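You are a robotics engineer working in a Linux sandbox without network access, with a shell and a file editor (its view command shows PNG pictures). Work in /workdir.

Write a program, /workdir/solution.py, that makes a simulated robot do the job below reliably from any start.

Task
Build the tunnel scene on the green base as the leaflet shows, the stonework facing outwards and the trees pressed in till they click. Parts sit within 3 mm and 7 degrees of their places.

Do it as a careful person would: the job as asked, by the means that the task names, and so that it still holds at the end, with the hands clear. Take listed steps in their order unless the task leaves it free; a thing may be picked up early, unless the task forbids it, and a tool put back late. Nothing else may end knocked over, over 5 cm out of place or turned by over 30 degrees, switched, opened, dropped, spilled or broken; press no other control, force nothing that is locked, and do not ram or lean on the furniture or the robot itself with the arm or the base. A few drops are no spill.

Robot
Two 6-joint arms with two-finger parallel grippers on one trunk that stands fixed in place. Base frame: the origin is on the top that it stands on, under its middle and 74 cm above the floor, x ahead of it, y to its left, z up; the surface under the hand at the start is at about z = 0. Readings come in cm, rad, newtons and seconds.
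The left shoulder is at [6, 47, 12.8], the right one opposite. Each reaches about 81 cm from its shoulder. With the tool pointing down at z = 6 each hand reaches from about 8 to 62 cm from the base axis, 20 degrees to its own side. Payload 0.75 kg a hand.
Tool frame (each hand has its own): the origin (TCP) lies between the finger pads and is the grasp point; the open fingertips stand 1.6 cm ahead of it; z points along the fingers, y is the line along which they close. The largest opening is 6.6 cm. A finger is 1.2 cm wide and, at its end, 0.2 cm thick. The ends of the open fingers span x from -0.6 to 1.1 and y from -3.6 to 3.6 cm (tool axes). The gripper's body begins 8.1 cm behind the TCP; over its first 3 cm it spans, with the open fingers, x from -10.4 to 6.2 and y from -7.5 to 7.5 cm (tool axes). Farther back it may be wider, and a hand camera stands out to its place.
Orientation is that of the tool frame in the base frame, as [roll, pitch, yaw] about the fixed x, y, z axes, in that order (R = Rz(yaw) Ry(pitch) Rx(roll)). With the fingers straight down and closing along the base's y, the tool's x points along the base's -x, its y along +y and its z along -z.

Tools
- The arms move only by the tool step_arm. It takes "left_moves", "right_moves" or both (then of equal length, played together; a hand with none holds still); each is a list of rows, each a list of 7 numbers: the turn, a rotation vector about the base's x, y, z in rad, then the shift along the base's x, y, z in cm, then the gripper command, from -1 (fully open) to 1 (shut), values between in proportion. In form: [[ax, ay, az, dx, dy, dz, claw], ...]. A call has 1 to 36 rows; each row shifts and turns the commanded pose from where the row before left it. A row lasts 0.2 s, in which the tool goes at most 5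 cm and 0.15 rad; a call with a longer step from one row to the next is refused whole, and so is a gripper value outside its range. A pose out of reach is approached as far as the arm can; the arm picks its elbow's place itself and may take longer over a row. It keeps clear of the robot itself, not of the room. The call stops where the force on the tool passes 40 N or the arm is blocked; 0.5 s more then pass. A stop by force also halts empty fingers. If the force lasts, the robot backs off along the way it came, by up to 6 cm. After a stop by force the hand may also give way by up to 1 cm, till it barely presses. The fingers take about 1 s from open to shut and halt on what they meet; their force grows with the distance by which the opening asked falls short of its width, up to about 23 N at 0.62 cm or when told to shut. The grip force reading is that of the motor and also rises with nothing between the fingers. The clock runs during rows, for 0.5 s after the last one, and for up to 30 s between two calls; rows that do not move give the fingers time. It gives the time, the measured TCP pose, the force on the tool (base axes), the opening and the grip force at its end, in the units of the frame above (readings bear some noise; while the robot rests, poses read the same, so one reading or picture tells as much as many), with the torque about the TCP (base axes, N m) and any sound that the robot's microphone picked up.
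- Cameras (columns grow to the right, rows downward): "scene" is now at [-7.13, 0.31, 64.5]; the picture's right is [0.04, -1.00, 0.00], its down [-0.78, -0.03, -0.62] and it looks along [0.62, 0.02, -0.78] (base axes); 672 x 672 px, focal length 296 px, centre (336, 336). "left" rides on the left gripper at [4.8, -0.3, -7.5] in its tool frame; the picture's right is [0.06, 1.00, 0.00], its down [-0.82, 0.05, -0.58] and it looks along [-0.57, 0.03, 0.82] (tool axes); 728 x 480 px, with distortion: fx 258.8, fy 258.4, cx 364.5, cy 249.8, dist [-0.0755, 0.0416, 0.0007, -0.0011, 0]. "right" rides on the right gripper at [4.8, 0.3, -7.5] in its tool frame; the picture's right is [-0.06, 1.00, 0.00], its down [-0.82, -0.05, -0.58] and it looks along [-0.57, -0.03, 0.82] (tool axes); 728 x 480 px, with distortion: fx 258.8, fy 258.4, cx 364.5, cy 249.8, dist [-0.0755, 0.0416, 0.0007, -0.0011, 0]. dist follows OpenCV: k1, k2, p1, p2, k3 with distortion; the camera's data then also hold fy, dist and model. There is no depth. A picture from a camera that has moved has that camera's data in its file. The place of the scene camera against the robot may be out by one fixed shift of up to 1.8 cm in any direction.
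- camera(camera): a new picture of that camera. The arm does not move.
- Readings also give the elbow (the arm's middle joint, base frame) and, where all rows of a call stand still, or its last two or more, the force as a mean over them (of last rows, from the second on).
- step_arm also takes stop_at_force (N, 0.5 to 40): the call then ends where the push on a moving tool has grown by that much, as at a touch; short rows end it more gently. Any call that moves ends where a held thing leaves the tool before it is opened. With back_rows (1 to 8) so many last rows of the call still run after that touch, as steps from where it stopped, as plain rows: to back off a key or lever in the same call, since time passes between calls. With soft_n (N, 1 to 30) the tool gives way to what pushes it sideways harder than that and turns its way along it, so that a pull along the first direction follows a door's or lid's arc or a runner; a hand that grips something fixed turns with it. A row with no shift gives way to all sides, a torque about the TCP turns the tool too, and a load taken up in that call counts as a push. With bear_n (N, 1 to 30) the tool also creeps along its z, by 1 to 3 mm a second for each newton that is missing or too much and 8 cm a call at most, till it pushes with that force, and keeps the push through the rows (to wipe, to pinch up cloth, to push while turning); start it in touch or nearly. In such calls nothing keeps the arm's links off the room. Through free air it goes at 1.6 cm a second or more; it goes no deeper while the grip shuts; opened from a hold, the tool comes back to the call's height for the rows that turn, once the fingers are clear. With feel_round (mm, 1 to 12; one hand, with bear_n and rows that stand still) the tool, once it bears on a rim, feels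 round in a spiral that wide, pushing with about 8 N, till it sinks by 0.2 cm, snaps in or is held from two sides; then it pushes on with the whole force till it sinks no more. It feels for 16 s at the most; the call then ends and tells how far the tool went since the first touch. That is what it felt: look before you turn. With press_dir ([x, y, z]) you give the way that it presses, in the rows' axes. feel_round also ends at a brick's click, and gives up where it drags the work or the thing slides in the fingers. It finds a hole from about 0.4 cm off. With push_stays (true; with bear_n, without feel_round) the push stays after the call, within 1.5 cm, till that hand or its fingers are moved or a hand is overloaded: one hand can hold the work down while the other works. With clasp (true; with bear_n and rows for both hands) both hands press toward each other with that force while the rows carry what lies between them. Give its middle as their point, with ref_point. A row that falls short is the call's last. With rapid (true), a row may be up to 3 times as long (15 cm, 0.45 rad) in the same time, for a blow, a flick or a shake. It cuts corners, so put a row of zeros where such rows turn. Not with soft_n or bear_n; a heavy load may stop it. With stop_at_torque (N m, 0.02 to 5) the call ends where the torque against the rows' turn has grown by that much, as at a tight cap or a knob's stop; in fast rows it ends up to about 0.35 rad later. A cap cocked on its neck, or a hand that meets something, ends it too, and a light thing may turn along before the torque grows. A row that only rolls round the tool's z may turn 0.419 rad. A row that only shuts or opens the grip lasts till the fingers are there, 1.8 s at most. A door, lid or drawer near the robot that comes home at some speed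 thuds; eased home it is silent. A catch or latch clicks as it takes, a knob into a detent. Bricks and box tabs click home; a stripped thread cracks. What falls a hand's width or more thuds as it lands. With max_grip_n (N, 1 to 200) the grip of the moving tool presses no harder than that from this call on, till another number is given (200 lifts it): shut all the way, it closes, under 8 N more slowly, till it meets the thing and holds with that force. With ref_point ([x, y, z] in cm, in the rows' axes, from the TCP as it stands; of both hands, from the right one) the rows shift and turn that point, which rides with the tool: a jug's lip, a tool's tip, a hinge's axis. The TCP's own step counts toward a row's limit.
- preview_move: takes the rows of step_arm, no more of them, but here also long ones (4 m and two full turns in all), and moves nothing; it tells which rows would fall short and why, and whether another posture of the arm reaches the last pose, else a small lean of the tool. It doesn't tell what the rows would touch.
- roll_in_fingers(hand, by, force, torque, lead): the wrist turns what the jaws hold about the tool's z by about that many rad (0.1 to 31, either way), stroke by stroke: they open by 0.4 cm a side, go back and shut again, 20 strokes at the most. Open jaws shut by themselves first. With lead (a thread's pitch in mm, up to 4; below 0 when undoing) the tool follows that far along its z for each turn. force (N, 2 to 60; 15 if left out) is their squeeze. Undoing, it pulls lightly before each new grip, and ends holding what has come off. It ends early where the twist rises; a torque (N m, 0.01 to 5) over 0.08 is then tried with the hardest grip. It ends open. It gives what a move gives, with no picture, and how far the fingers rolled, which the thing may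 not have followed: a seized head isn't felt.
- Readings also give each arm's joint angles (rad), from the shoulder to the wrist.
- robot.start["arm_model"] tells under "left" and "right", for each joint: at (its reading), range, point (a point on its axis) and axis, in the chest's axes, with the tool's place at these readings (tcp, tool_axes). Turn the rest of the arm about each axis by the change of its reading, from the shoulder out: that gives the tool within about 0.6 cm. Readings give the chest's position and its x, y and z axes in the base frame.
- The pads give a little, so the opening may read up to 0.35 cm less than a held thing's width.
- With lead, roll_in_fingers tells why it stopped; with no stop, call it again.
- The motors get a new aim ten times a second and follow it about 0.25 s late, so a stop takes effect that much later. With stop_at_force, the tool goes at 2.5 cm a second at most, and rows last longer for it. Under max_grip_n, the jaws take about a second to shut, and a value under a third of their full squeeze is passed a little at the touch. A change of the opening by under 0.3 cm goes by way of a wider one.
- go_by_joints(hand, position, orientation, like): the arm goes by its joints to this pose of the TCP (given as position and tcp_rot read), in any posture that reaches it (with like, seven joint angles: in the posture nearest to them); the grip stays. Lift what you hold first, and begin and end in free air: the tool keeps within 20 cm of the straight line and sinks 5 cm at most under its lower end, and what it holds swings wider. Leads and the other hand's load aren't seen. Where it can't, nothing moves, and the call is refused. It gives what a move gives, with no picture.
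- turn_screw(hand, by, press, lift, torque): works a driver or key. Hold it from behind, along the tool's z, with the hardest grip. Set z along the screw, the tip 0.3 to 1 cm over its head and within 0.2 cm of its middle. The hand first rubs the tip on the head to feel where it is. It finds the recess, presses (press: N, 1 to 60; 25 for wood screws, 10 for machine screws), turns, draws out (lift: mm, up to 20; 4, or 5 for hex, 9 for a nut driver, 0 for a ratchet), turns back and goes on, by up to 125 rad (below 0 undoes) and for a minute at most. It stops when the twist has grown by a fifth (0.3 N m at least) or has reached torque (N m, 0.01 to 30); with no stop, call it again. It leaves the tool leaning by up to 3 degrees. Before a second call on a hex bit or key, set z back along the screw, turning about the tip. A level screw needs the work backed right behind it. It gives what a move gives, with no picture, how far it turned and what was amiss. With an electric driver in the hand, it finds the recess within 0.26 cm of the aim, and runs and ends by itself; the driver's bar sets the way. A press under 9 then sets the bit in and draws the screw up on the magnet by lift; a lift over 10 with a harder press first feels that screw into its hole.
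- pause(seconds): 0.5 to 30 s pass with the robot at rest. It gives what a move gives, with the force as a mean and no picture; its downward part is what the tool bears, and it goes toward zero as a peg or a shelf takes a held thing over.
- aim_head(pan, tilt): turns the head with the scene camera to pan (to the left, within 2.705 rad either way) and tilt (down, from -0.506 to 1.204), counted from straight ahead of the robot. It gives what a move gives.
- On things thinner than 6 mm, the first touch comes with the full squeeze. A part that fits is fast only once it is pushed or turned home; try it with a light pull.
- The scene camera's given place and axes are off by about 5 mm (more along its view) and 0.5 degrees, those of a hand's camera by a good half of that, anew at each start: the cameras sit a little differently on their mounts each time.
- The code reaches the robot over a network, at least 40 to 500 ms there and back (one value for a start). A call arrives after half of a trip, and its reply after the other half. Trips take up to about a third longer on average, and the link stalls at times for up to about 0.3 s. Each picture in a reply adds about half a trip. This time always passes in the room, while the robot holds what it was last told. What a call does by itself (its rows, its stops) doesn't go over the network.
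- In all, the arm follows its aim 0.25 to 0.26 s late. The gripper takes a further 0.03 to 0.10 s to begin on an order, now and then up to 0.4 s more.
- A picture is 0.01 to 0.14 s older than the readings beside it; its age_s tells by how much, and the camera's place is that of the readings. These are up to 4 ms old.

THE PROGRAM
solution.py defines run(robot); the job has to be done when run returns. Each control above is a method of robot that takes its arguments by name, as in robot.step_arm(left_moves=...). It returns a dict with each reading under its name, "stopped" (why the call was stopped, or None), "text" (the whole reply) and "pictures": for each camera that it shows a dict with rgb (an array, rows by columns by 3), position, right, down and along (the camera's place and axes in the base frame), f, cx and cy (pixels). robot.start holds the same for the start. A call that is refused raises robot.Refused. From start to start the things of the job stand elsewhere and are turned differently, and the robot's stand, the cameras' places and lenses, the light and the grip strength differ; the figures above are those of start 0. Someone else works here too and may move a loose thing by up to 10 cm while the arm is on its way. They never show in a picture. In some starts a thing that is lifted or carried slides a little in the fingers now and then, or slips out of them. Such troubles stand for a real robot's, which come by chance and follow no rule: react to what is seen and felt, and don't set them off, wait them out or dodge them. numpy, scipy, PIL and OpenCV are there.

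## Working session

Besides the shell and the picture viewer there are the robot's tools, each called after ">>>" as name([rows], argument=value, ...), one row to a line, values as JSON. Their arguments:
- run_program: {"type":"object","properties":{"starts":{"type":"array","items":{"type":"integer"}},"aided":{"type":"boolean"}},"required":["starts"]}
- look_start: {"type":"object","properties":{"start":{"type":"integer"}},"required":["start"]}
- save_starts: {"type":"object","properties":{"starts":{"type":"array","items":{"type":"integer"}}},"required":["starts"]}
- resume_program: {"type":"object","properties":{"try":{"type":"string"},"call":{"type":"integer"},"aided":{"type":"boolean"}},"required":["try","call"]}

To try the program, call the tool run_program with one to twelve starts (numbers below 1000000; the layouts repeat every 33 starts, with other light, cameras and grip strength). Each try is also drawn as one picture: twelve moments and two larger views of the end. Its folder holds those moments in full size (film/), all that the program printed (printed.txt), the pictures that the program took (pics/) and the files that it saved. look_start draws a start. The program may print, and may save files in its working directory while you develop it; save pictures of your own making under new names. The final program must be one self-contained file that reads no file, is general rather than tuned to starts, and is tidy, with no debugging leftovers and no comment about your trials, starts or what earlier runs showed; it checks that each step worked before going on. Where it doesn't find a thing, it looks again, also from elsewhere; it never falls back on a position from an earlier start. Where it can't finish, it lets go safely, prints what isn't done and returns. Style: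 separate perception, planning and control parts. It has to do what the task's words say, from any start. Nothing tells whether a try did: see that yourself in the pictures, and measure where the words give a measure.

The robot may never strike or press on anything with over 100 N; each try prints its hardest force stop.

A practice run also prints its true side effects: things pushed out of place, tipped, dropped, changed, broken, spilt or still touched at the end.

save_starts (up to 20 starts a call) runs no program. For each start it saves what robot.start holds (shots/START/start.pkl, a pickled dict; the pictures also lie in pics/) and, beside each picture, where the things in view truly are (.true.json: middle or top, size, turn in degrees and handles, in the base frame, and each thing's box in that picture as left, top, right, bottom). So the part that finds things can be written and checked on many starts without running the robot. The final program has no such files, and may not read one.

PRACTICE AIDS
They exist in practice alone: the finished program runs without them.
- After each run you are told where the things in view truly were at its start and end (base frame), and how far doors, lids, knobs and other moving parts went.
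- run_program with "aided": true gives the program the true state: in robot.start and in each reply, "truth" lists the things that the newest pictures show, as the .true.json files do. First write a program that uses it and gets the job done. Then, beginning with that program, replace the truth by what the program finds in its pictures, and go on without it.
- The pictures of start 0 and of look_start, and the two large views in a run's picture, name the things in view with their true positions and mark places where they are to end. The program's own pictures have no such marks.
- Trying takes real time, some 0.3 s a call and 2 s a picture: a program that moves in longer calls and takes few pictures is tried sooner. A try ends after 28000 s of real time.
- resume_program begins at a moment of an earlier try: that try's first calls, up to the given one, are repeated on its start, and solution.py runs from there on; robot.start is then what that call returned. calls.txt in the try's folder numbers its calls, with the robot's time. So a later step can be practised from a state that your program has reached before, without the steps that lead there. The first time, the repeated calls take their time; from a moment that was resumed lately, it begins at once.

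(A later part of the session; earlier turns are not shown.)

```bash
cd /workdir; cat src/e_parts.py
```

```text
# ======================================================================================
# Perception: finding and measuring the parts
# ======================================================================================

DIRECTIONS = unit(np.array([v for v in product(range(-2, 3), repeat=3) if 2 in np.abs(v)], float))
ATTITUDES = np.concatenate([turn(yaw * Z) @ Rotation.create_group("O").as_matrix() for yaw in np.arange(4) * np.pi / 8])


@cache
class Skin:
    """Patches that cover a shape's surface, and from which directions the shape itself doesn't hide them."""

    def __init__(self, shape, samples=20000):
        triangles = np.concatenate([hull.points[hull.simplices] for hull in shape.hulls])
        normals = np.concatenate([hull.equations[:, :3] for hull in shape.hulls])
        materials = np.repeat(shape.materials, [hull.nsimplex for hull in shape.hulls])
        areas = length(np.cross(triangles[:, 1] - triangles[:, 0], triangles[:, 2] - triangles[:, 0])) / 2
        face = RANDOM.choice(len(areas), samples, p=areas / areas.sum())
        points = np.einsum("nk,nkc->nc", RANDOM.dirichlet((1, 1, 1), samples), triangles[face])
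        outside = shape.distance(points + 0.01 * normals[face]) > 0
        points, face = points[outside], face[outside]
        size = np.sqrt(areas.sum() * outside.mean() / 150)
        keys = np.column_stack([np.round(points / size), np.round(normals[face] * 0.9), materials[face]])
        keys, patch, counts = np.unique(keys, axis=0, return_inverse=True, return_counts=True)
        sums = np.column_stack([np.bincount(patch, column) for column in np.hstack([points, normals[face]]).T])
        self.points = (sums[:, :3] / counts[:, None]).astype(np.float32)
        self.areas = (sums[:, 3:] * areas.sum() / samples).astype(np.float32)
        self.materials = keys[:, -1].astype(int)
        self.open = np.array([shape.cast(eye, self.points - eye)[0] > 0.99 for eye in 50 * DIRECTIONS])
        self.open |= DIRECTIONS @ unit(self.areas).T < 0.1


class View:
    """A square cut from a picture around some place.

    For each cell and material, `gain` tells from -1 to 1 how much the colour speaks for that material and
    against the solids that are known to be there.
    """

    def __init__(self, picture, solids, centre, radius, cells=128):
        self.picture, self.solids, self.cells = picture, solids, cells
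        along = unit(centre - picture.eye)
        right = unit(np.cross(picture.pose[:3, 1], along))
        self.pose = pose(picture.eye, np.column_stack([right, np.cross(along, right), along]))
        self.pitch = 2 * radius / length(centre - picture.eye) / cells
        span = (np.arange(cells) - (cells - 1) / 2) * self.pitch
        self.rays = grid(span, span, 1.0).reshape(-1, 3) @ self.pose[:3, :3].T
        depth, known = (a.reshape(cells, cells) for a in cast(solids + picture.robot_solids, picture.eye, self.rays))
        pixels = picture.project(picture.eye + self.rays).reshape(cells, cells, 2)
        tints = picture.tints(picture.sample(pixels))
        likeness = np.array([np.maximum(-3.5 * np.log1p(tint_misfit(tints, material) / 6), -5) for material in TINTS])
        background = np.max([np.where(widened(known == material, 1), likeness[material], -5) for material in TINTS], 0)
        telling = picture.frames(pixels) & (known != MOTLEY) & (known >= 0)
        telling[[0, -1], :] = telling[:, [0, -1]] = False
        self.gain = np.clip((likeness - background) / 2, -1, 1) * telling
        self.depth, self.known = np.where(telling, depth, 0).astype(np.float32), known

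    def cell(self, local):
        """Row and column for points in the view's own axes."""
        scale = np.float32(1 / self.pitch) / np.maximum(local[..., 2], 0.1)
        return tuple(np.clip(local[..., k] * scale + self.cells / 2, 0, self.cells - 1).astype(int) for k in (1, 0))

    def score(self, shape, poses):
        """Roughly the gain over a shape's outline, in square cm, for each of many poses."""
        skin, relative = Skin(shape), (inverse(self.pose) @ poses).astype(np.float32)
        local = apply(relative, skin.points)
        cell = self.cell(local)
        toward = unit(inverse(relative)[:, :3, 3] - shape.middle).astype(np.float32)
        shown = np.maximum(toward @ skin.areas.T, 0) * skin.open[(toward @ DIRECTIONS.T).argmax(1)]
        return (shown * self.gain[(skin.materials, *cell)] * (local[..., 2] < self.depth[cell] + 0.2)).sum(1)

    def density(self, shape, points):
        """How much of the surroundings of each point has the shape's colours."""
        local = apply(inverse(self.pose), points)
        blur = 0.35 * shape.radius / np.median(local[:, 2]) / self.pitch
        colour = cv2.GaussianBlur(np.maximum(self.gain[main_materials(shape)].max(0), 0), (0, 0), blur)
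        return colour[self.cell(local)] * (local[:, 2] < self.depth[self.cell(local)])

    def cover(self, shape, T):
        """Gain and area inside a shape's outline, then those of a band around it, in square cm."""
        depth, material = (a.reshape(self.depth.shape) for a in cast([(shape, T)], self.picture.eye, self.rays))
        size = self.pitch * length(apply(T, shape.middle) - self.picture.eye)
        inside = (depth < self.depth + 0.05) & (self.known != material)
        band = widened(material >= 0, 0.7 / size) & ~widened(material >= 0, 0.25 / size) & (self.depth > 0)
        beside = self.gain[main_materials(shape)].max(0)[band] > 0.5
        return np.array([self.gain[(material[inside], *np.nonzero(inside))].sum(), inside.sum(),
                         beside.sum(), band.sum()]) * size ** 2


def widened(mask, cells):
    return cv2.dilate(mask.astype(np.uint8), np.ones((2 * round(cells) + 1,) * 2, np.uint8)) > 0


@cache
def main_materials(shape):
    areas = np.bincount(Skin(shape).materials, length(Skin(shape).areas))
    return np.flatnonzero(areas > 0.25 * areas.sum())


def pattern_evidence(kind, T, pictures, solids):
    """Above zero where the pictures show a part's patterned face on the side on which the pose has it.

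    A pattern makes the brightness vary along the face by more than the grain does, which the hue shows.
    """
    face, through = kind.pattern[0].reshape(-1, 3), kind.pattern[1]
    evidence = 0.0
    for picture in pictures:
        toward = apply(inverse(T), picture.eye) - face.mean(0)
        facing = -unit(through) @ unit(toward)
        points = face if facing > 0 else face + through
        points = points[picture.sees(apply(T, points), solids)]
        if len(points) > 15:
            pixels = np.array([picture.project(apply(T, points + 0.14 * side * X)) for side in SIDES])
            grain, _, roughness = np.median(picture.tints(picture.sample(pixels)).std(0), 0)
            clarity = np.clip((abs(facing) * picture.focal[0] / length(toward) - 1.5) / 3.5, 0, 1)
            evidence += np.sign(facing) * clarity * np.clip(np.log(roughness / (0.009 + 2 * grain) + 1e-6), -1, 1)
    return evidence


class Sighting:
    """A part's pose as fitted to some views, with the measures of how well it explains them."""

    def __init__(self, kind, views, expected, spread, start=None):
        pictures, solids = [view.picture for view in views], views[0].solids
        fit = Fit(kind.shape, pictures, solids, expected, spread, (7, 5, 4, 3, 2), start)
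        self.pose, self.spread, self.agreement, self.extent = fit.pose, fit.spread, fit.agreement, fit.extent
        gain, self.area, beside, band = sum(view.cover(kind.shape, self.pose) for view in views)
        self.support, self.spill = gain / max(self.area, 1), beside / max(band, 1)
        self.pattern = pattern_evidence(kind, self.pose, pictures, solids) if kind.pattern else 1.0
        self.quality = self.agreement + 0.5 * (self.support - self.spill)
        self.present = self.agreement > 0.4 and self.support > 0.25
        self.merit = (gain - beside) * (0.5 + self.agreement) * (1 + 0.2 * np.tanh(self.pattern))


def climb(shape, views, poses, spread, rounds=9):
    """Improves many poses at once by ever smaller random steps, drops the worse ones and gives the best first."""
    jolt = np.linalg.cholesky(spread).T
    for k in range(rounds):
        steps = RANDOM.normal(size=(len(poses), max(8, 200 // len(poses)), 6)) @ jolt * 0.8 ** k
        steps[:, 0] = 0
        tried = nudged(poses[:, None] @ pose(shape.middle), steps) @ pose(-shape.middle)
        scores = sum(view.score(shape, tried.reshape(-1, 4, 4)) for view in views).reshape(len(poses), -1)
        kept = np.argsort(-scores.max(1))[:max(6, int(0.72 * len(poses)))]
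        poses = tried[kept, scores.argmax(1)[kept]]
    return poses


def displacement(kind, A, B):
    """How far the corners of a part lie apart at two poses, at the most."""
    if kind.symmetry > 2:
        return length(apply(A, kind.shape.corners * Z) - apply(B, kind.shape.corners * Z)).max()
    twins = B @ pose(rotation=spin(Z, np.arange(kind.symmetry) * 2 * np.pi / kind.symmetry))
    return length(apply(A, kind.shape.corners) - apply(twins, kind.shape.corners)).max(1).min()


def sits_at(kind, T, seat):
    """Whether a part at some pose is within what the task allows for a seat; it can't truly be lower than that."""
    off = np.maximum(apply(T, kind.shape.middle) - apply(seat, kind.shape.middle), (-np.inf, -np.inf, 0))
    return length(off) < 0.25 and T[2, 2] > np.cos(4.5 * DEG) and displacement(kind, T, seat) < 0.55


def leans_at(kind, T, seat):
    """Whether a portal or wall stands in a seat, but has tipped against the side of its slot."""
    tipped = [seat @ pose(-0.6 * Z, spin(X, lean)) @ pose(0.6 * Z) for lean in (-LEAN, LEAN)]
    return (kind in PLATES and abs(T[:3, 2] @ seat[:3, 1]) > 0.45 * LEAN
            and min(displacement(kind, T, leaning) for leaning in tipped) < 0.65)


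def distinct(kind, poses, count):
    """The first so many of the poses that differ clearly from one another."""
    kept = []
    for T in poses:
        if len(kept) < count and all(displacement(kind, T, other) > 0.2 * kind.shape.radius for other in kept):
            kept.append(T)
    return kept


def find_part(kind, views, centre, radius, likely):
    """Searches views from several sides for a part near a place; gives a sighting or None.

    Some likely poses are tried first, then all attitudes.
    """
    shape, loose = kind.shape, spread_of(0.4, 0.1)

    def promising(poses):
        scores = sum(view.score(shape, poses) for view in views)
        return poses[scores > max(0.7 * scores.max(), len(views))]

    perches = np.array([T for T in likely if length((T[:3, 3] - centre)[:2]) < radius])
    if len(perches):
        sightings = [Sighting(kind, views, T, spread_of(0.1, 0.02)) for T in promising(perches)]
        sightings = [s for s in sightings if s.agreement > 0.45 and s.support > 0.5 and s.pattern > 0.1]
        if sightings:
            return max(sightings, key=lambda s: s.support * s.agreement)
    span = np.arange(-radius, radius + 0.1, 0.7)
    points = np.concatenate([grid(centre[0] + span, centre[1] + span, z).reshape(-1, 3)
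                             for z in np.arange(TABLE_TOP + 0.4, 11, 0.7)])
    density = np.sort([view.density(shape, points) for view in views], 0)
    density = (density[-2] + density.mean(0)) / 2
    if density.max() < 0.15:
        return None
    poses = pose(points[density.argmax()], ATTITUDES) @ pose(-shape.middle)
    poses = promising(climb(shape, views, poses, spread_of(0.17 * shape.radius, 0.2), rounds=12))
    if not len(poses):
        return None
    best = max((Sighting(kind, views, T, loose) for T in distinct(kind, poses, 3)), key=lambda s: s.merit)
    flips = best.pose @ pose(shape.middle, turn(np.pi * np.eye(4, 3))) @ pose(-shape.middle)
    best = max([best] + [Sighting(kind, views, T, loose) for T in promising(flips)], key=lambda s: s.merit)
    return best if best.agreement > 0.5 and best.support > 0.5 and best.spill < 0.25 and best.pattern > 0.1 else None


def views_of(shape, T, pictures, solids):
    """Views around a shape's expected place, from those pictures that have it before them."""
    centre = apply(T, shape.middle)
    return [View(picture, solids, centre, 1.15 * shape.radius + 2) for picture in pictures
            if picture.frames(picture.project(centre[None]), border=-60)[0]]


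def measure_again(kind, views, expected, pivot, play, upsets):
    """Measures a part that is likely to be where it is expected, but may have given way.

    `play` is the covariance of its giving way and `upsets` are some larger ways to do so, in the axes of `pivot`.
    """

    def spread_at(point):
        lever = np.block([[np.eye(3), -skew(point - pivot[:3, 3])], [np.zeros((3, 3)), np.eye(3)]])
        lever = lever @ np.kron(np.eye(2), pivot[:3, :3])
        return lever @ play @ lever.T

    starts = climb(kind.shape, views, pivot @ upsets @ inverse(pivot) @ expected, spread_at(apply(expected, kind.shape.middle)))
    spread = spread_at(expected[:3, 3])
    firm = Sighting(kind, views, expected, 0.03 * spread + spread_of(0.03, 0.005))
    moved = max((Sighting(kind, views, expected, 4 * spread, start) for start in (expected, *starts[::2])),
                key=lambda s: s.quality)
    return firm if firm.quality > moved.quality - 0.03 else moved


def measure_held(kind, views, expected, tool, grip):
    """A held part may slide down or swing between the pads."""
    pad = tool @ pose((PAD_X, 0, FINGERTIP - grip.beyond))
    slips = [pose(drop * pad[2, :3] * (1, 0, 1), spin(Y, size ** 3))
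             for size in np.linspace(-1, 1, 11) for drop in (0, -0.7)]
    play = spread_of((0.25, 0.06, 0.25), (0.04, 0.12, 0.04))
    if grip.flat:
        play, held = spread_of((0.25, 0.015, 0.25), (0.004, 0.12, 0.003)), inverse(pad) @ expected
        across = held[:3, :3] @ grip.axis
        held = pose(rotation=swing(across, np.sign(across[1]) * Y)) @ held
        expected = pad @ shifted(held, -apply(held, grip.point) * Y)
    return measure_again(kind, views, expected, pad, play, np.array(slips))


def measure_resting(kind, views, expected):
    """A part at rest may have shifted or may lean."""
    leans = pose(-0.6 * Z, spin(X, np.array([-LEAN, 0, LEAN] * 2))) @ pose(0.6 * Z)
    return measure_again(kind, views, expected, expected, spread_of(0.15, 0.05), leans)


def strange_spots(picture, solids, kinds):
    """The places, largest first, where a picture shows colours of the given kinds that nothing known explains."""
    view = View(picture, solids, apply(picture.pose, Z), 1.15, cells=400)
    materials = np.concatenate([main_materials(kind.shape) for kind in kinds])
    strange = (view.gain[materials].max(0) > 0.5) & ~widened(view.known == ROBOT, 2)
    strange = cv2.GaussianBlur(strange.astype(np.float32), (0, 0), 1.0) > 0.55
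    count, labels = cv2.connectedComponents(strange.astype(np.uint8))
    spots = []
    for label in range(1, count):
        cells = np.flatnonzero(labels == label)
        depth, rays = view.depth.ravel()[cells], view.rays[cells]
        area = ((depth * view.pitch) ** 2 / length(rays)).sum()
        if area > 2.5:
            spots.append((area, picture.eye + (rays * depth[:, None] - unit(rays) * min(0.6 * area ** 0.5, 4)).mean(0)))
    return [place for _, place in sorted(spots, key=lambda spot: -spot[0])]


def spot_leaflet(picture):
    """The pose of the leaflet, which hides a stretch of the table behind the board."""
    xs = np.arange(-45, 45.1, 0.5)
    points = np.concatenate([grid(xs, np.array([15.4 + 0.84 * up]), TABLE_TOP + up) for up in (2, 4, 6)])
    tints = picture.tints(picture.sample(picture.project(points.reshape(-1, 3)).reshape(3, -1, 2)))
    paper = np.sign(tint_misfit(tints, WOOD) - 14) * picture.sees(points.reshape(-1, 3), []).reshape(3, -1)
    return flat_pose(xs[np.convolve(paper.sum(0), np.ones(89), "same").argmax()], 0)


# ======================================================================================
# Perception: what is known of the table
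# ======================================================================================

@dataclass(eq=False)
class Part:
    kind: Kind
    pose: np.ndarray
    seat: np.ndarray = None  # set once it has been seen to sit there


@dataclass(eq=False)
class Grasp:
    grip: Grip
    pose: np.ndarray  # of the tool, in the part's axes
    lead: float  # how far the tool has to back off to be free of the part


@dataclass(eq=False)
class Hold:
    hand: str
    part: Part
    grasp: Grasp


class World:
    """The robot's belief about itself and the things on the table."""

    def __init__(self, calibration, arms):
        self.calibration, self.arms = calibration, arms
        self.parts, self.hold, self.leaflet = [], None, ORIGIN
        self.uncharted = True  # tall things may stand where none are known
        self.leads = []  # the places at which parts have gone missing
        self.clicked = []  # the seats at which a click has been heard

    def tool(self, hand):
        return self.calibration.tool(hand, self.arms[hand].q)

    def load(self, hand):
        return self.hold.part if self.hold and self.hold.hand == hand else None

    def pose_of(self, part):
        if self.hold and self.hold.part is part:
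            return self.tool(self.hold.hand) @ inverse(self.hold.grasp.pose)
        return part.pose if part.seat is None else self.calibration.base() @ part.seat

    def lose(self, part):
        self.leads.append(self.pose_of(part)[:3, 3] * (1, 1, 0))
        self.parts.remove(part)
        if self.hold and self.hold.part is part:
            self.hold = None

    def loose_parts(self, kind=None):
        return [part for part in self.parts if part.seat is None and kind in (None, part.kind)]

    def missing(self):
        """The kinds of which a part is unaccounted for, those that are easiest to tell first."""
        return [kind for kind in (HILL, SLOPE, HUT, TREE, TRACK, PORTAL, *WALLS)
                if sum(part.kind is kind for part in self.parts) < len(kind.seats)]

    def open_steps(self):
        return [(kind, seat) for kind, seat in STEPS if not any(part.seat is seat for part in self.parts)]

    def ground(self):
        return [(TABLE, ORIGIN), (BOARD, ORIGIN), (BASE, self.calibration.base())]

    def fixtures(self):
        return ([(LEAFLET, self.leaflet), (MAST, self.calibration.trunk())]
                + [(shape, ORIGIN) for shape in (CABLES, *ROOM_WALLS)]
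                + [(FOOT, self.calibration.footing(hand)) for hand in HANDS])

    def things(self, but=None):
        return [(part.kind.shape, self.pose_of(part)) for part in self.parts if part is not but]

    def solids(self, but=None):
        return self.ground() + self.fixtures() + self.things(but)

    def arm(self, hand, q=None, opening=None):
        """The solids of an arm as it stands, or at other joint readings."""
        q = self.arms[hand].q if q is None else q
        opening = self.arms[hand].opening if opening is None else opening
        return arm_solids(self.calibration.footing(hand), q + self.calibration.joint_errors(hand), opening)


class Eyes:
    """Places pictures in the world by the base and the board, and reads the parts from them."""

    MAT_SAMPLES = grid(np.arange(-15.5, 32), np.arange(-17.5, -11.6), MAT_TOP).reshape(-1, 3)
    GRASS_SAMPLES = grid(np.arange(-14.0, 15), np.array([-10.4, -3.0, 3.0, 10.4]), 0.0).reshape(-1, 3)

    def __init__(self, world):
        self.world, self.calibration = world, world.calibration
        self.whites = {name: [] for name in (*HANDS, "scene")}
        self.jaws_seen = dict.fromkeys(HANDS, 0)

    def place(self, picture):
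        name, calibration, world = picture.name, self.calibration, self.world
        if name in HANDS:
            calibration.note_posture(picture)
        picture.pose = calibration.camera(picture)
        picture.white = np.median(self.whites[name] or [PLAIN_WHITE], 0)
        if name in HANDS and self.jaws_seen[name] < 3 and world.arms[name].opening > WIDE_OPEN - 0.05:
            fit = calibration.observe(picture, JAWS, lambda state: calibration.tool(name, calibration.postures[name], state),
                                      [], (20, 10, 5, 3, 2), 0.02)
            self.jaws_seen[name] += fit.trusted
        picture.robot_solids = self._robot_solids(name)
        self._find_base(picture)
        calibration.observe(picture, BOARD, lambda state: ORIGIN, world.things() + [(BASE, calibration.base())], (3, 2), 0.03)
        picture.robot_solids = self._robot_solids(name)
        self._find_white(picture)
        return picture

    def _robot_solids(self, camera):
        return [solid for hand in HANDS for solid in self.world.arm(hand) if hand != camera or solid[0] is not PALM]

    def _find_base(self, picture):
        """Fits the base's edges; if they aren't where they should be, searches for the base first."""
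        calibration, things = self.calibration, self.world.things()
        doubt = calibration.doubt(picture, calibration.base, BASE.points[::20])
        start = spot_base(picture, calibration.base(), 10, 10 * DEG, things)[0] if doubt > 8 else None
        reaches = [reach for reach in (14, 8, 5, 3, 2) if reach < 5 * doubt + 3.1]
        fit = calibration.observe(picture, BASE, calibration.base, things, reaches, 0.01, start)
        if not fit.trusted and fit.extent > 150 and doubt < 3:
            start, likeness = spot_base(picture, calibration.base(), 11, 30 * DEG, things)
            fit = Fit(BASE, [picture], things, start, spread_of((0.3, 0.3, 0.01), (0.001, 0.001, 0.03)), (8, 5, 3, 2))
            if likeness > 0.3 and fit.agreement > 0.55:
                calibration.loosen_base(length(gap(fit.pose, calibration.base()) * np.repeat([1, 12], 3)))
                calibration.observe(picture, BASE, calibration.base, things, (3, 2), 0.01, fit.pose)

    def _find_white(self, picture):
        solids = self.world.solids()
        mat, grass = (points[picture.sees(points, solids)] for points in (self.MAT_SAMPLES, self.GRASS_SAMPLES))
        if len(mat) > 30 and len(grass) > 30:
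            mat, grass = (picture.tints(picture.sample(picture.project(points)[None]))[0] for points in (mat, grass))
            offset = np.float32([*np.median(mat, 0)[:2], np.percentile(grass[:, 2], 60) + 0.4])
            self.whites[picture.name].append(picture.white + offset)
            picture.white = np.median(self.whites[picture.name], 0)

    def discover(self, pictures, centre):
        """Adds to the world all missing parts that the pictures show near a place."""
        views = None
        for kind in self.world.missing():
            likely = [*kind.perches, *(self.calibration.base() @ seat for seat in kind.seats)]
            while kind in self.world.missing() and len(pictures) > 1:
                views = views or [View(picture, self.world.solids(), centre, 14, cells=192) for picture in pictures]
                sighting = find_part(kind, views, centre, 7.5, likely)
                if not sighting:
                    break
                self.world.parts.append(Part(kind, sighting.pose))
                views = None

    def has_vanished(self, part, picture):
        """Whether a picture plainly shows that a part is no longer at its place."""
        shape, T = part.kind.shape, self.world.pose_of(part)
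        view = View(picture, self.world.solids(but=part), apply(T, shape.middle), shape.radius + 1, cells=48)
        gain, area = view.cover(shape, T)[:2]
        return area > 4 and gain < 0.1 * area

    def measure(self, part, pictures):
        """A sighting of a known part near its believed pose, or None if the pictures show too little of that place."""
        expected, hold = self.world.pose_of(part), self.world.hold
        views = views_of(part.kind.shape, expected, pictures, self.world.solids(but=part))
        if sum(view.cover(part.kind.shape, expected)[1] for view in views) < 1:
            return None
        if hold and hold.part is part:
            return measure_held(part.kind, views, expected, self.world.tool(hold.hand), hold.grasp.grip)
        return measure_resting(part.kind, views, expected)
```

```bash
cd /workdir; cat src/f_planning.py
```

```text
# ======================================================================================
# Planning
# ======================================================================================

LIFT = 2.2  # a part is drawn straight up by this much before it is carried
PARKING_COST = 6.0
CEILING = pose((0, 0, 7.2 - TABLE_TOP))  # the table raised to above anything that may stand on it
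HOME = {hand: joint_angles(inverse(SHOULDER[hand]) @ pose((27, 41 * side, 26), np.diag([-1.0, 1, -1])))
        for hand, side in zip(HANDS, SIDES)}


def other(hand):
    return HANDS[1 - HANDS.index(hand)]


def gape(grip):
    """The opening with which the fingers come to a grip and leave it."""
    return min(grip.width + 1.5, WIDE_OPEN)


def fits(grip, opening):
    """Whether shut fingers with this opening hold a part by a grip."""
    return max(grip.width - 0.6, SHUT) < opening < grip.width + 0.35


@dataclass(eq=False)
class Station:
    """A pose at which a part is taken up or put down."""
    pose: np.ndarray
    way_in: np.ndarray  # offsets in the world through which it passes; at the last one it first touches
    cost: float = 0.0
    seat: np.ndarray = None  # set if it is a seat on the base
    part: Part = None  # set if one lies there now
    goal: bool = False


@cache
def grasps_of(kind):
    """All ways to take a part: each of its grips from all directions in which the hand has room."""
    grasps = []
    for grip in kind.grips:
        ahead = X if grip.axis @ Z else -Z
        level = np.column_stack([np.cross(grip.axis, ahead), grip.axis, ahead])
        turns = spin(grip.axis, np.arange(48) * 7.5 * DEG)[:, None] @ level @ spin(Z, [0, np.pi])
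        poses = pose(grip.point, turns.reshape(-1, 3, 3)) @ pose((-PAD_X, 0, grip.beyond - FINGERTIP))
        hand, part = hand_solids(poses, grip.width + 0.6), [(kind.shape, ORIGIN)]
        for T in poses[(clearance(hand[:2], part, 0.1, 0) > 0.03) & (clearance(hand[2:], part, 0.6, 0.5) > 0.5)]:
            local = apply(inverse(T), kind.shape.probes)
            deepest = local[abs(local[:, 0] - PAD_X) < 1.0, 2].min()
            grasps.append(Grasp(grip, T, FINGERTIP - deepest + 1.2))
    return grasps


def tool_attitudes(count):
    """Random attitudes in which the tool points more or less down."""
    headings, rolls = spin(Z, RANDOM.uniform(0, 2 * np.pi, (2, count)))
    return headings @ spin(Y, np.pi - RANDOM.uniform(0, 65 * DEG, count)) @ rolls


def posture_cost(q):
    """Grows as the arm nears its full stretch, where it moves coarsely."""
    cost = (0.72 / q[..., 2]) ** 4 + 0.08 * q[..., 5] ** 2 + 0.1 * q[..., 3] ** 2 + (0.35 / q[..., 4]) ** 4
    return np.where(within_limits(q, margin=0.08), cost, np.inf)


def cheapest_chain(costs, stations):
    """The cheapest carries (from, option, to) that bring some part to a goal.

    costs[station, option] is the cost of having a hand and grasp at a station.
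    """
    arriving = np.array([station.cost for station in stations])
    leaving = np.array([0 if station.part else np.inf for station in stations])
    to_go, levels = np.array([0 if station.goal else np.inf for station in stations]), []
    for _ in range(3):
        onward = costs + (to_go + arriving)[:, None]
        total = costs + onward.min(0)
        to_go = total.min(1)
        levels.append((to_go + leaving, total.argmin(1), onward.argmin(0)))
    count = min(range(3), key=lambda level: levels[level][0].min())
    if np.isinf(levels[count][0].min()):
        return np.inf, []
    chain, here = [], levels[count][0].argmin()
    for _, option, there in levels[count::-1]:
        chain.append((here, option[here], there[option[here]]))
        here = chain[-1][2]
    return levels[count][0].min(), chain


class Planner:
    """Chooses grasps, places to put a part down for a new grasp, viewpoints and routes."""

    def __init__(self, world):
        self.world, self.calibration = world, world.calibration

    # ---- grasps and stations

    def next_carry(self, kind, seat):
        """The next carry that serves to fill a seat, as (hold, station), or None.

        If a part is held already, the carry begins with that hold. Parts that are in the way are put aside first.
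        """
        world, goal = self.world, replace(self._seat_station(kind, seat), cost=0, goal=True)
        on_seat = self._parts_near(kind, goal.pose, 0.05)
        if world.hold:
            usable = world.hold.part.kind is kind and not on_seat
            return usable and self._carry_to(goal, [world.hold.part]) or self.carry_aside(world.hold.part)
        parts = [part for part in on_seat or world.loose_parts(kind) if part.kind is kind]
        carry = len(on_seat) < 2 and parts and self._carry_to(goal, parts)
        places = [goal.pose] + [part.pose for part in parts]
        for part in on_seat + [part for T in places for part in self._parts_near(kind, T, 4) if parts and part not in parts]:
            carry = carry or self.carry_aside(part)
        return carry or None

    def carry_aside(self, part):
        """A carry of a part to any safe place, or None."""
        goals = [replace(station, goal=True) for station in self._parking(part.kind) if station.seat is None]
        return self._best_carry(part.kind, [self._source(part)] + goals)[1]

    def _carry_to(self, goal, parts):
        kind, stations = parts[0].kind, [*map(self._source, parts), goal]
        cost, carry = self._best_carry(kind, stations)
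        return carry if cost < PARKING_COST + 1 else self._best_carry(kind, stations + self._parking(kind))[1]

    def _parts_near(self, kind, T, distance):
        """The loose parts that lie within some distance of a part at a given pose."""
        return [part for part in self.world.loose_parts() if part not in map(self.world.load, HANDS)
                and clearance([(kind.shape, T[None])], [(part.kind.shape, part.pose)], distance)[0] < distance]

    @staticmethod
    def _source(part):
        return Station(part.pose, LIFT * Z[None], np.inf, part=part)

    def _seat_station(self, kind, seat):
        T = self.calibration.base() @ seat
        return Station(T, kind.way_in @ T[:3, :3].T, PARKING_COST, seat)

    def _parking(self, kind):
        """Free places in the rack, on the base and on flat ground."""
        world, held = self.world, self.world.hold and self.world.hold.part
        stations = [Station(T, np.outer([2.6, TAB], Z), PARKING_COST + 1) for T in kind.perches if kind is not TRACK]
        slots = [seat for plate in PLATES for seat in plate.seats if plate is kind or {plate, kind} == set(WALLS)]
        stations += [self._seat_station(kind, slot @ flat_pose(0, 0, 0, yaw)) for slot in slots for yaw in (0, np.pi)]
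        stations = [s for s in stations if clearance([(kind.shape, s.pose[None])], world.things(but=held), 0.1)[0] > 0.05]
        kept_free = [(due.shape, self.calibration.base() @ seat) for due, seat in world.open_steps()]
        return stations + self._flat_places(kind, world.solids(but=held) + kept_free)

    def _flat_places(self, kind, solids):
        """For each way in which a part can lie, the best level and roomy places between the two arms."""
        cell, eye = 0.5, np.array([0, -10, 1000.0])
        points = grid(np.arange(-24, 24, cell), np.arange(-32, 11, cell), 0.0)
        reach, material = (a.reshape(points.shape[:2]) for a in cast(solids, eye, points.reshape(-1, 3) - eye))
        heights = np.float32((1 - reach) * eye[2])
        firm = np.where((material == MAT) | (material == GRASS) | (heights < TABLE_TOP + 0.05), heights, -9)
        far = np.max([length((points - self.calibration.footing(hand)[:3, 3])[..., :2]) for hand in HANDS], 0)
        crowding = np.minimum(cv2.dilate(heights, cv2.getStructuringElement(cv2.MORPH_ELLIPSE, (29, 29))) - heights, 8)

        def footprint(corners, margin):
            outline = cv2.convexHull(np.int32(np.round(corners[:, :2] / cell)) + 22)
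            return widened(cv2.fillConvexPoly(np.zeros((45, 45), np.uint8), outline, 1), margin / cell).astype(np.uint8)

        stations = []
        for (rank, up), yaw in product(enumerate(kind.rests), np.arange(12) * 30 * DEG):
            lying = pose(rotation=turn(yaw * Z) @ swing(up, Z)) @ pose(-kind.shape.middle)
            corners = apply(lying, kind.shape.corners)
            low = corners[:, 2].min()
            uneven = (cv2.dilate(heights, footprint(corners, 1.0), borderValue=99)
                      - cv2.erode(firm, footprint(corners[corners[:, 2] < low + 0.15], 0.5)))
            dislike = np.where(uneven < 0.05, far + crowding, np.inf)
            for _ in range(2):
                best = np.unravel_index(dislike.argmin(), dislike.shape)
                if np.isfinite(dislike[best]):
                    stations.append(Station(shifted(lying, points[best] + (heights[best] - low) * Z),
                                            np.outer([1.6, 0], Z), PARKING_COST + min(rank, 1)))
                dislike[length(points - points[best]) < 10] = np.inf
        return stations

    def _best_carry(self, kind, stations):
        """The cost of the best chain of carries to the last station, and its first carry.

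        Reach is worked out for all grasps at all stations, room only for those that come into question.
        """
        hold = self.world.hold
        grasps = grasps_of(kind) * (not hold or len(stations) > 2) + ([hold.grasp] if hold else [])
        twins = pose(rotation=spin(Z, np.arange(kind.symmetry) * 2 * np.pi / kind.symmetry))
        tools = twins[:, None] @ np.array([grasp.pose for grasp in grasps])
        costs = np.array([[self._reach_costs(hand, station, station.pose @ tools, grasps) for hand in HANDS]
                          for station in stations])
        checked = np.isinf(costs)
        if hold:
            costs[0], checked[0] = np.inf, True
            costs[0, HANDS.index(hold.hand), 0, -1] = 0
        while True:
            cost, chain = cheapest_chain(costs.min(2).reshape(len(stations), -1), stations)
            ends = [(a, b, *divmod(option, len(grasps))) for here, option, there in chain for a, b in ((there, here), (here, there))]
            unchecked = [(a, b, h) for a, b, h, g in ends if not checked[a, h, costs[a, h, :, g].argmin(), g]]
            if not unchecked:
                break
            a, b, h = unchecked[-1]
            through = np.where(checked[a, h], np.inf, costs[a, h] + np.minimum(costs[b, h].min(0), 50))
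            batch = np.argsort(through, axis=None)[:min(40, np.isfinite(through).sum())]
            k, g = np.unravel_index(batch, through.shape)
            costs[a, h, k, g] += self._room_costs(HANDS[h], stations[a], stations[a].pose @ tools[k, g], [grasps[i] for i in g])
            checked[a, h, k, g] = True
        if not chain:
            return cost, None
        here, option, there = chain[0]
        h, g = divmod(option, len(grasps))
        first, last = (costs[end, h, :, g].argmin() for end in (here, there))
        return cost, (Hold(HANDS[h], stations[here].part, replace(grasps[g], pose=tools[first, g])),
                      replace(stations[there], pose=stations[there].pose @ twins[last - first]))

    def _reach_costs(self, hand, station, tools, grasps):
        """What it costs to bring the tool to each of the poses at a station, with the ways in and out."""
        tilts = np.arccos(np.clip(-tools[..., 2, 2], -1, 1))
        chosen = np.nonzero(tilts < 66 * DEG)
        T, leads = tools[chosen], np.array([grasp.lead for grasp in grasps])[chosen[1]]
        ways = [T, T @ pose(-leads[:, None] * Z), shifted(T, station.way_in[0])]
        costs = np.full(tilts.shape, np.inf)
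        costs[chosen] = posture_cost(self.calibration.readings(hand, np.array(ways))).max(0)
        return costs + (tilts / (35 * DEG)) ** 2 + np.array([grasp.grip.cost for grasp in grasps]) / 2

    def _room_costs(self, hand, station, tools, grasps):
        """What the nearness of other things adds to the cost of tool poses at a station."""
        world = self.world
        leads, gapes = np.array([(grasp.lead, gape(grasp.grip)) for grasp in grasps]).T
        ways = np.concatenate([tools @ pose(-share * leads[:, None] * Z) for share in (0, 0.5, 1)]
                              + [shifted(tools, station.way_in[0])])
        arm = world.arm(hand, self.calibration.readings(hand, ways), np.tile(gapes, 4)[:, None])
        things = world.things(but=world.hold.part if world.hold else station.part)
        costs = np.zeros(len(tools))
        for links, solids, least, enough in ((arm[:2], things, 0.15, 0.9), (arm[:2], world.ground(), -0.3, 0.1),
                                             (arm[2:4], things + world.ground(), 0.8, 2), (arm[:4], world.fixtures(), 0.4, 2.5)):
            room = clearance(links, solids, enough, least).reshape(4, -1).min(0)
            costs += np.where(room > least, 4 * ((enough - room) / (enough - least)) ** 2, np.inf)
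        return costs

    def off_the_ground(self, tool, opening):
        """A tool pose, raised if the fingertips would touch the ground there."""
        room = clearance(hand_solids(tool[None], opening)[:2], self.world.ground(), 0.08)[0]
        return shifted(tool, (0.08 - room) * Z)

    def righting_push(self, part, upright):
        """A hand, and the poses through which its shut fingers come down beside a leaning plate and push it upright."""
        outward = upright[:3, 1] * np.sign(part.pose[:3, 2] @ upright[:3, 1])
        spot = apply(upright, max((grip.point for grip in part.kind.grips), key=lambda point: point[2]))
        turns = tool_attitudes(1500)
        turns = turns[turns[..., 2] @ outward < -0.36]
        tip_radii = abs(outward @ turns) @ (0.5, 0.18, 0)
        ends = pose(spot + np.outer(tip_radii + 0.36, outward), turns) @ pose((-PAD_X, 0, -FINGERTIP))
        ways = np.array([shifted(ends, 2 * outward + 3 * Z), shifted(ends, 2 * outward), ends])
        q = np.array([self.calibration.readings(hand, ways) for hand in HANDS])
        costs, solids = posture_cost(q).max(1) + 6 * turns[:, 2, 2], self.world.solids(but=part)
        for h, k in zip(*np.unravel_index(np.argsort(costs, axis=None)[:np.isfinite(costs).sum()], costs.shape)):
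            arm = self.world.arm(HANDS[h], q[h, :, k], 0)
            if clearance(arm[:2], solids, 0.5).min() > 0.4 and clearance(arm[2:4], solids, 1.5).min() > 1.4:
                return HANDS[h], ways[:, k]
        return None

    # ---- viewpoints

    def viewpoints(self, hand, target, distances, dislike, obstacles=()):
        """Postures with room around them from which a hand's camera faces a point, best first, with the camera's places.

        `dislike` gives a cost for each direction from the point to the camera.
        """
        count = 2500
        turns = tool_attitudes(count)
        toward = -(turns @ spin(Y, RANDOM.uniform(-52 * DEG, -14 * DEG, count)))[..., 2]
        spans = RANDOM.uniform(*distances, count)
        eyes = target + spans[:, None] * toward
        q = self.calibration.readings(hand, pose(eyes - turns @ CAMERA_MOUNT[hand][:3, 3], turns))
        costs = 0.3 * posture_cost(q) + 0.6 * abs(q - self.world.arms[hand].q).max(1) + spans / 6 + dislike(toward)
        best = np.argsort(costs)[:np.isfinite(costs).sum()]
        for first in range(0, len(best), 100):
            batch = best[first:first + 100]
            for k in batch[self.room(hand, q[batch], 2.5, 2.4, obstacles) > 2.4]:
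                yield q[k], eyes[k]

    def watch_posts(self, hold, station):
        """Postures from which the free hand sees a held part going into a station, best first."""
        shape, hand = hold.part.kind.shape, hold.hand
        tool = station.pose @ hold.grasp.pose
        tools = [self.world.tool(hand), shifted(tool, station.way_in[-1]), tool @ pose(-hold.grasp.lead * Z)]
        arms = [self.world.arm(hand, self.calibration.readings(hand, T)) for T in tools]
        low = shifted(station.pose, station.way_in[-1])
        points, solids = apply(low, shape.points[::3]), self.world.solids(but=hold.part) + arms[1]

        def dislike(toward):
            return 3 * (1 - abs(toward @ tool[:3, 1])) + 4 * (toward[..., 2] - 0.5) ** 2

        def worth(view):
            rays = points - view[1]
            reach, behind = cast(solids, view[1], rays)
            shown = np.minimum(reach, cast([(shape, low)], view[1], rays)[0]) > 0.99
            telling = np.mean(shown * np.where((behind == shape.material[::3]) | (behind == ROBOT), 0.3, 1))
            return np.log(telling + 1e-3) - 0.3 * dislike(unit(-rays.mean(0))) - np.log(length(rays.mean(0)))

        near = 9 + 1.3 * shape.radius
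        views = self.viewpoints(other(hand), apply(low, shape.middle) + station.way_in[0] / 3, (near, near + 14), dislike,
                                [solid for arm in arms for solid in arm[3::-1]])
        return [q for q, _ in sorted(islice(views, 40), key=worth, reverse=True)]

    # ---- routes

    def room(self, hand, q, enough, hopeless=-np.inf, obstacles=()):
        """For each posture, how far an arm and its load keep from everything else, up to `enough`."""
        world, hold = self.world, self.world.hold
        load, links = world.load(hand), world.arm(hand, q)[:4]
        if load:
            links.append((load.kind.shape, self.calibration.tool(hand, q) @ inverse(hold.grasp.pose)))
        solids = [*obstacles, *world.arm(other(hand)), *world.solids(but=load)] + [(TABLE, CEILING)] * world.uncharted
        return clearance(links[::-1], solids, enough, hopeless)

    def route(self, hand, goal):
        """Postures that lead an arm to a goal: up, across and down, as high as is needed. None if there is no way."""
        ends = np.array([self.world.arms[hand].q, goal])
        tools = self.calibration.tool(hand, ends)
        heights, best = tools[:, 2, 3], (-np.inf, None)
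        for rise, by_home in ((0, 0), (3, 0), (6, 0), (10, 0), (15, 0), (6, 1), (15, 1)):
            tops = np.maximum(min(heights.min() + rise + 0.4 * np.ptp(heights), 28), heights)
            up, down = (self.calibration.readings(hand, shifted(T, np.outer(np.linspace(0, top - T[2, 3], 4), Z)), min(q[2], 0.55))
                        for T, top, q in zip(tools, tops, ends))
            path = densified(np.vstack([up, *[HOME[hand]] * by_home, down[::-1]]), 0.05)
            room = self.room(hand, path, 2.2)
            gone = np.cumsum([0, *length(np.diff(tool_pose(path)[:, :3, 3], axis=0))])
            needed = np.minimum(np.minimum(room[0] + 0.2 * np.maximum(gone - 3, 0),
                                           room[-1] + 0.2 * np.maximum(gone[-1] - gone - 3, 0)), 2.2)
            spare = (room - needed).min() if within_limits(path, margin=-0.04).all() else -np.inf
            if spare > -0.15:
                return path
            if spare > best[0] + 0.05 and (room > np.minimum(needed - 0.15, 0.4 * needed)).all():
                best = spare, path
        return best[1]

    def way_out(self, hand):
        """Postures that lead straight up and then home, for an arm that has no free route."""
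        q, T = self.world.arms[hand].q, self.world.tool(hand)
        rises = np.outer(np.linspace(0, max(20 - T[2, 3], 0), 5), Z)
        up = self.calibration.readings(hand, shifted(T, rises), min(q[2], 0.55))
        return [*up[within_limits(up, margin=-0.04)], HOME[hand]]


def densified(path, step):
    """A path of postures with more put in between, so that no joint turns by more than `step` at once."""
    return np.vstack([np.linspace(a, b, int(abs(b - a).max() / step) + 1, endpoint=False)
                      for a, b in zip(path, path[1:])] + [path[-1:]])
```

```bash
cd /workdir; cat src/g_control.py
```

```text
# ======================================================================================
# Control: moving the soft arms
# ======================================================================================

FAST, LADEN, SLOW, CREEP = 4.5, 3.0, 1.2, 0.15  # paces, in cm a row


class Setback(Exception):
    """A step has not gone as planned; the job looks again and plans anew."""


class Link:
    """The connection to the robot, with its newest readings and the number of clicks that it has heard."""

    def __init__(self, robot):
        self.robot, self.readings, self.clicks = robot, robot.start, 0
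        self.arms = {hand: Arm(self, hand) for hand in HANDS}

    def step(self, hand, rows):
        try:
            self.readings = self.robot.step_arm(**{hand + "_moves": rows})
        except self.robot.Refused as refusal:
            raise Setback(f"a move was refused: {refusal}") from refusal
        self.clicks += any(sound in str(self.readings.get("heard")) for sound in ("snap", "click"))
        if self.readings["stopped"]:
            for arm in self.arms.values():
                arm.forget_command()
            raise Setback(self.readings["stopped"])

    def picture(self, name):
        picture = Picture(name, self.robot.camera(camera=name)["pictures"][name])
        if name in HANDS:
            self.arms[name].note_camera_place(picture.reported)
        return picture


class Arm:
    """One arm. Its motors' aims are set so as to make up for gravity and for friction in the joints.

    Rows only shift the commanded pose, which can't be read, so the belief about it is corrected after free moves.
    """

    FRICTION = np.array([0.0050, 0.0105, 0.0080, 0.0030, 0.0035, 0.0050])
    ROWS_PER_CALL = 36

    def __init__(self, link, hand):
        self.link, self.hand = link, hand
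        self.claw, self.reading_errors = -1.0, []
        self.command, self.free_moves = tool_pose(self.q + self.sag(self.q)), 0

    def forget_command(self):
        """After a call that was cut short, the commanded pose is about where the tool is."""
        self.command, self.free_moves = tool_pose(self.q), 0

    def _reading(self):
        position, angles = (self.link.readings[self.hand + key] for key in ("_position", "_tcp_rot"))
        return pose(position, Rotation.from_euler("xyz", angles).as_matrix())

    def note_camera_place(self, reported):
        """The reading of the tool is off by a fixed shift from what the camera's reported place implies."""
        self.reading_errors.append(gap(self._reading(), reported @ inverse(CAMERA_MOUNT[self.hand]))[:3])

    @property
    def q(self):
        error = np.mean(self.reading_errors or [0], axis=0)
        return joint_angles(inverse(SHOULDER[self.hand]) @ shifted(self._reading(), -error))

    @property
    def opening(self):
        return self.link.readings[self.hand + "_opening"]

    @staticmethod
    def sag(q):
        """How far each motor has to aim past a joint angle to hold it against gravity."""
        upper, fore, tool = (T[..., :3, :] for T in link_poses(q))
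        hand = tool[..., 2] - 0.1 * tool[..., 0]
        levers = [np.vecdot(v, np.cross(upper[..., 1], Z)) for v in (fore[..., 3] / FOREARM, fore[..., 2], hand)]
        twists = [np.vecdot(np.cross(Z, hand), axis) for axis in (fore[..., 2], fore[..., 1], tool[..., 2])]
        return -1e-3 * np.stack([0 * levers[0], 18.5 * levers[0] + 8.3 * levers[1] + 1.6 * levers[2],
                                 10.1 * levers[1] + 0.8 * levers[2],
                                 10.9 * twists[0], 6.7 * twists[1], 9.8 * twists[2]], -1)

    def _send(self, poses):
        """Leads the commanded pose through the given ones, a row each unless the step is too long for that."""
        aims = [self.command]
        for T in poses:
            aims.extend(between(aims[-1], T, int(stride(gap(T, aims[-1])) / 4.9) + 1))
        for first in range(0, len(aims) - 1, self.ROWS_PER_CALL):
            batch = np.array(aims[first:first + self.ROWS_PER_CALL + 1])
            steps = gap(batch[1:], batch[:-1]).tolist()
            self.link.step(self.hand, [[*step[3:], *step[:3], self.claw] for step in steps])
            self.command = batch[-1]
            if stride(gap(self.command, tool_pose(self.q + self.sag(self.q)))) > 4:
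                self.forget_command()
                raise Setback(f"the {self.hand} arm hasn't got to where it was sent")

    def follow(self, path, pace, touching=False):
        """Goes through a list of joint readings and comes to rest with no joint about to slip."""
        path = densified(np.vstack([self.q, path]), 0.02)
        rows_gone = np.cumsum([0, *stride(gap(tool_pose(path[1:]), tool_pose(path[:-1]))) / pace + 1e-9])
        count = 1 if rows_gone[-1] < 0.4 else int(rows_gone[-1] + 2.5)
        speeds = np.minimum(1, np.minimum(0.5 * np.arange(1, count + 1), 0.35 * np.arange(count, 0, -1)))
        marks = np.cumsum(speeds) / speeds.sum() * rows_gone[-1]
        wanted = np.column_stack([np.interp(marks, rows_gone, joint) for joint in path.T])
        lean, aims = np.zeros(6), []
        for before, q in zip([path[0], *wanted], wanted):
            lean = np.clip(lean + (q - before) / 0.0006, -1, 1)
            aims.append(q + self.sag(q) + lean * self.FRICTION)
        rest = path[-1] + self.sag(path[-1])
        self._send(tool_pose(np.array(aims + [aims[-1]] * 2 + [rest])))
        moved = np.ptp(path, axis=0) > 0.02
        if moved.any() and not touching:
            self.free_moves += 1
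            error = np.clip(self.q - path[-1], -0.03, 0.03) * moved
            self.command = tool_pose(rest + error / min(self.free_moves, 5))

        self.claw = float(np.clip(1 - 2 * opening / WIDE_OPEN, -1, 1))
        self._send([self.command] * 2)


def stride(steps):
    """The size of steps in cm, with a turn counted like the shift that takes as long."""
    return np.maximum(length(steps[..., :3]), 33 * length(steps[..., 3:]))


class Pilot:
    """Moves the hands to poses in the world."""

    HOVER = 0.45  # the height over a narrow place at which a part is lined up
    LIGHT_PUSH = 0.7  # aiming so far past what stops the tool presses it with some 5 N

    def __init__(self, world, planner):
        self.world, self.planner, self.arms, self.calibration = world, planner, world.arms, world.calibration

    def travel(self, hand, postures):
        """Goes to the first of the postures to which there is a way; tells whether there was one."""
        for q in islice(postures, 8):
            path = self.planner.route(hand, q)
            if path is not None:
                self.arms[hand].follow(path, LADEN if self.world.load(hand) else FAST)
                return True
        return False

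    def travel_to(self, hand, T):
        if not self.travel(hand, [self.calibration.readings(hand, T)]):
            raise Setback(f"there is no free way for the {hand} hand")

    def go_home(self, hand):
        """Takes an empty hand out of the way and opens it."""
        if abs(self.arms[hand].q - HOME[hand]).max() > 0.05 and not self.travel(hand, [HOME[hand]]):
            self.arms[hand].follow(self.planner.way_out(hand), SLOW, touching=True)
        if self.arms[hand].claw > -1:
            self.arms[hand].set_grip(WIDE_OPEN)

    def glide(self, hand, *goals, touching=False, pace=SLOW):
        """Takes the tool slowly along straight lines."""
        corners = [self.world.tool(hand), *goals]
        path = self.calibration.readings(hand, np.concatenate([between(A, B, 6) for A, B in zip(corners, goals)]), 0.45)
        if not within_limits(path, margin=-0.06).all() or abs(np.diff([self.arms[hand].q, *path], axis=0)).max() > 0.4:
            raise Setback(f"the {hand} arm is at the end of its reach")
        self.arms[hand].follow(path, pace, touching)

    def trim(self, hand, goal, point, height_slack=0.15):
        """Brings a point of the tool frame closely to where it is at the goal pose.

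        The three big joints move in jerks, so small misses are taken out by a slight lean of the wrist.
        """
        slack = np.array([0.025, 0.025, height_slack / 2, 0.012, 0.012, 0.004])
        if stride(gap(goal, self.world.tool(hand))) > 1.0:
            self.glide(hand, goal)
        for attempt in range(7):
            q = self.arms[hand].q
            poses = self.calibration.tool(hand, q + 1e-5 * np.eye(7, 6, -1)) @ pose(point)
            miss, J = gap(goal @ pose(point), poses[0]) / slack, (gap(poses[1:], poses[0]) / slack).T * 1e5
            if abs(miss).max() < 2.0 + 0.3 * attempt:
                return
            options = []
            for big in product((0, 1), repeat=3):
                step = np.linalg.lstsq(np.vstack([J * (*big, 1, 1, 1), 10 * np.eye(6)]), [*miss, *[0] * 6])[0]
                options.append((length(J @ step - miss) ** 2 + (1 + 0.5 * attempt) * sum(big), step))
            step = min(options, key=lambda option: option[0])[1]
            self.arms[hand].follow([q + step / max(abs(step).max() / 0.08, 1)], SLOW, touching=True)

    def lower(self, hand, start, end, past=0.0):
        """Lowers the tool along a line in short steps, so that it only presses lightly on what may stop it.

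        The last step aims `past` the end. Gives the height over the end that is left.
        """
        line, stalls = gap(start, end), 0
        height = gap(self.world.tool(hand), end)[2]
        while height > 0.15 - past and stalls < 2:
            step = min(height + past, self.LIGHT_PUSH)
            aside = line[:3] * (1, 1, 0) * np.clip((height - step) / line[2], 0, 1)
            self.glide(hand, shifted(end, aside + (height - step) * Z), touching=True)
            before, height = height, gap(self.world.tool(hand), end)[2]
            stalls += before - height < 0.3 * step
        return height

    def wiggle(self, hand, goal, point):
        """Presses lightly toward a goal below while a point of the tool frame circles and twists over it."""
        phases, steps = np.linspace(0, 4 * np.pi, 25), np.zeros((25, 6))
        sizes = np.minimum(1, np.minimum(phases, phases[::-1]) / 1.5)
        steps[:, [0, 1, 5]] = np.column_stack([np.cos(phases), np.sin(phases), 0.04 * np.sin(phases)]) * 0.3 * sizes[:, None]
        steps[:, 2] = gap(self.world.tool(hand), goal)[2] - 0.5
        path = self.calibration.readings(hand, nudged(goal @ pose(point), steps) @ pose(-point))
        self.arms[hand].follow(path, 0.35, touching=True)

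    def shoulder_arc(self, hand, point):
        """The shift of a point of the tool frame, and the turn of the joints, per cm that the shoulder alone lifts it."""
        joints = np.eye(6)[1]
        places = apply(self.calibration.tool(hand, self.arms[hand].q + np.outer([0, 1e-4], joints)), point)
        shift = (places[1] - places[0]) * 1e4
        return shift / shift[2], joints / shift[2]

    def relax(self, hand):
        self.arms[hand].follow([self.arms[hand].q], SLOW, touching=True)
```

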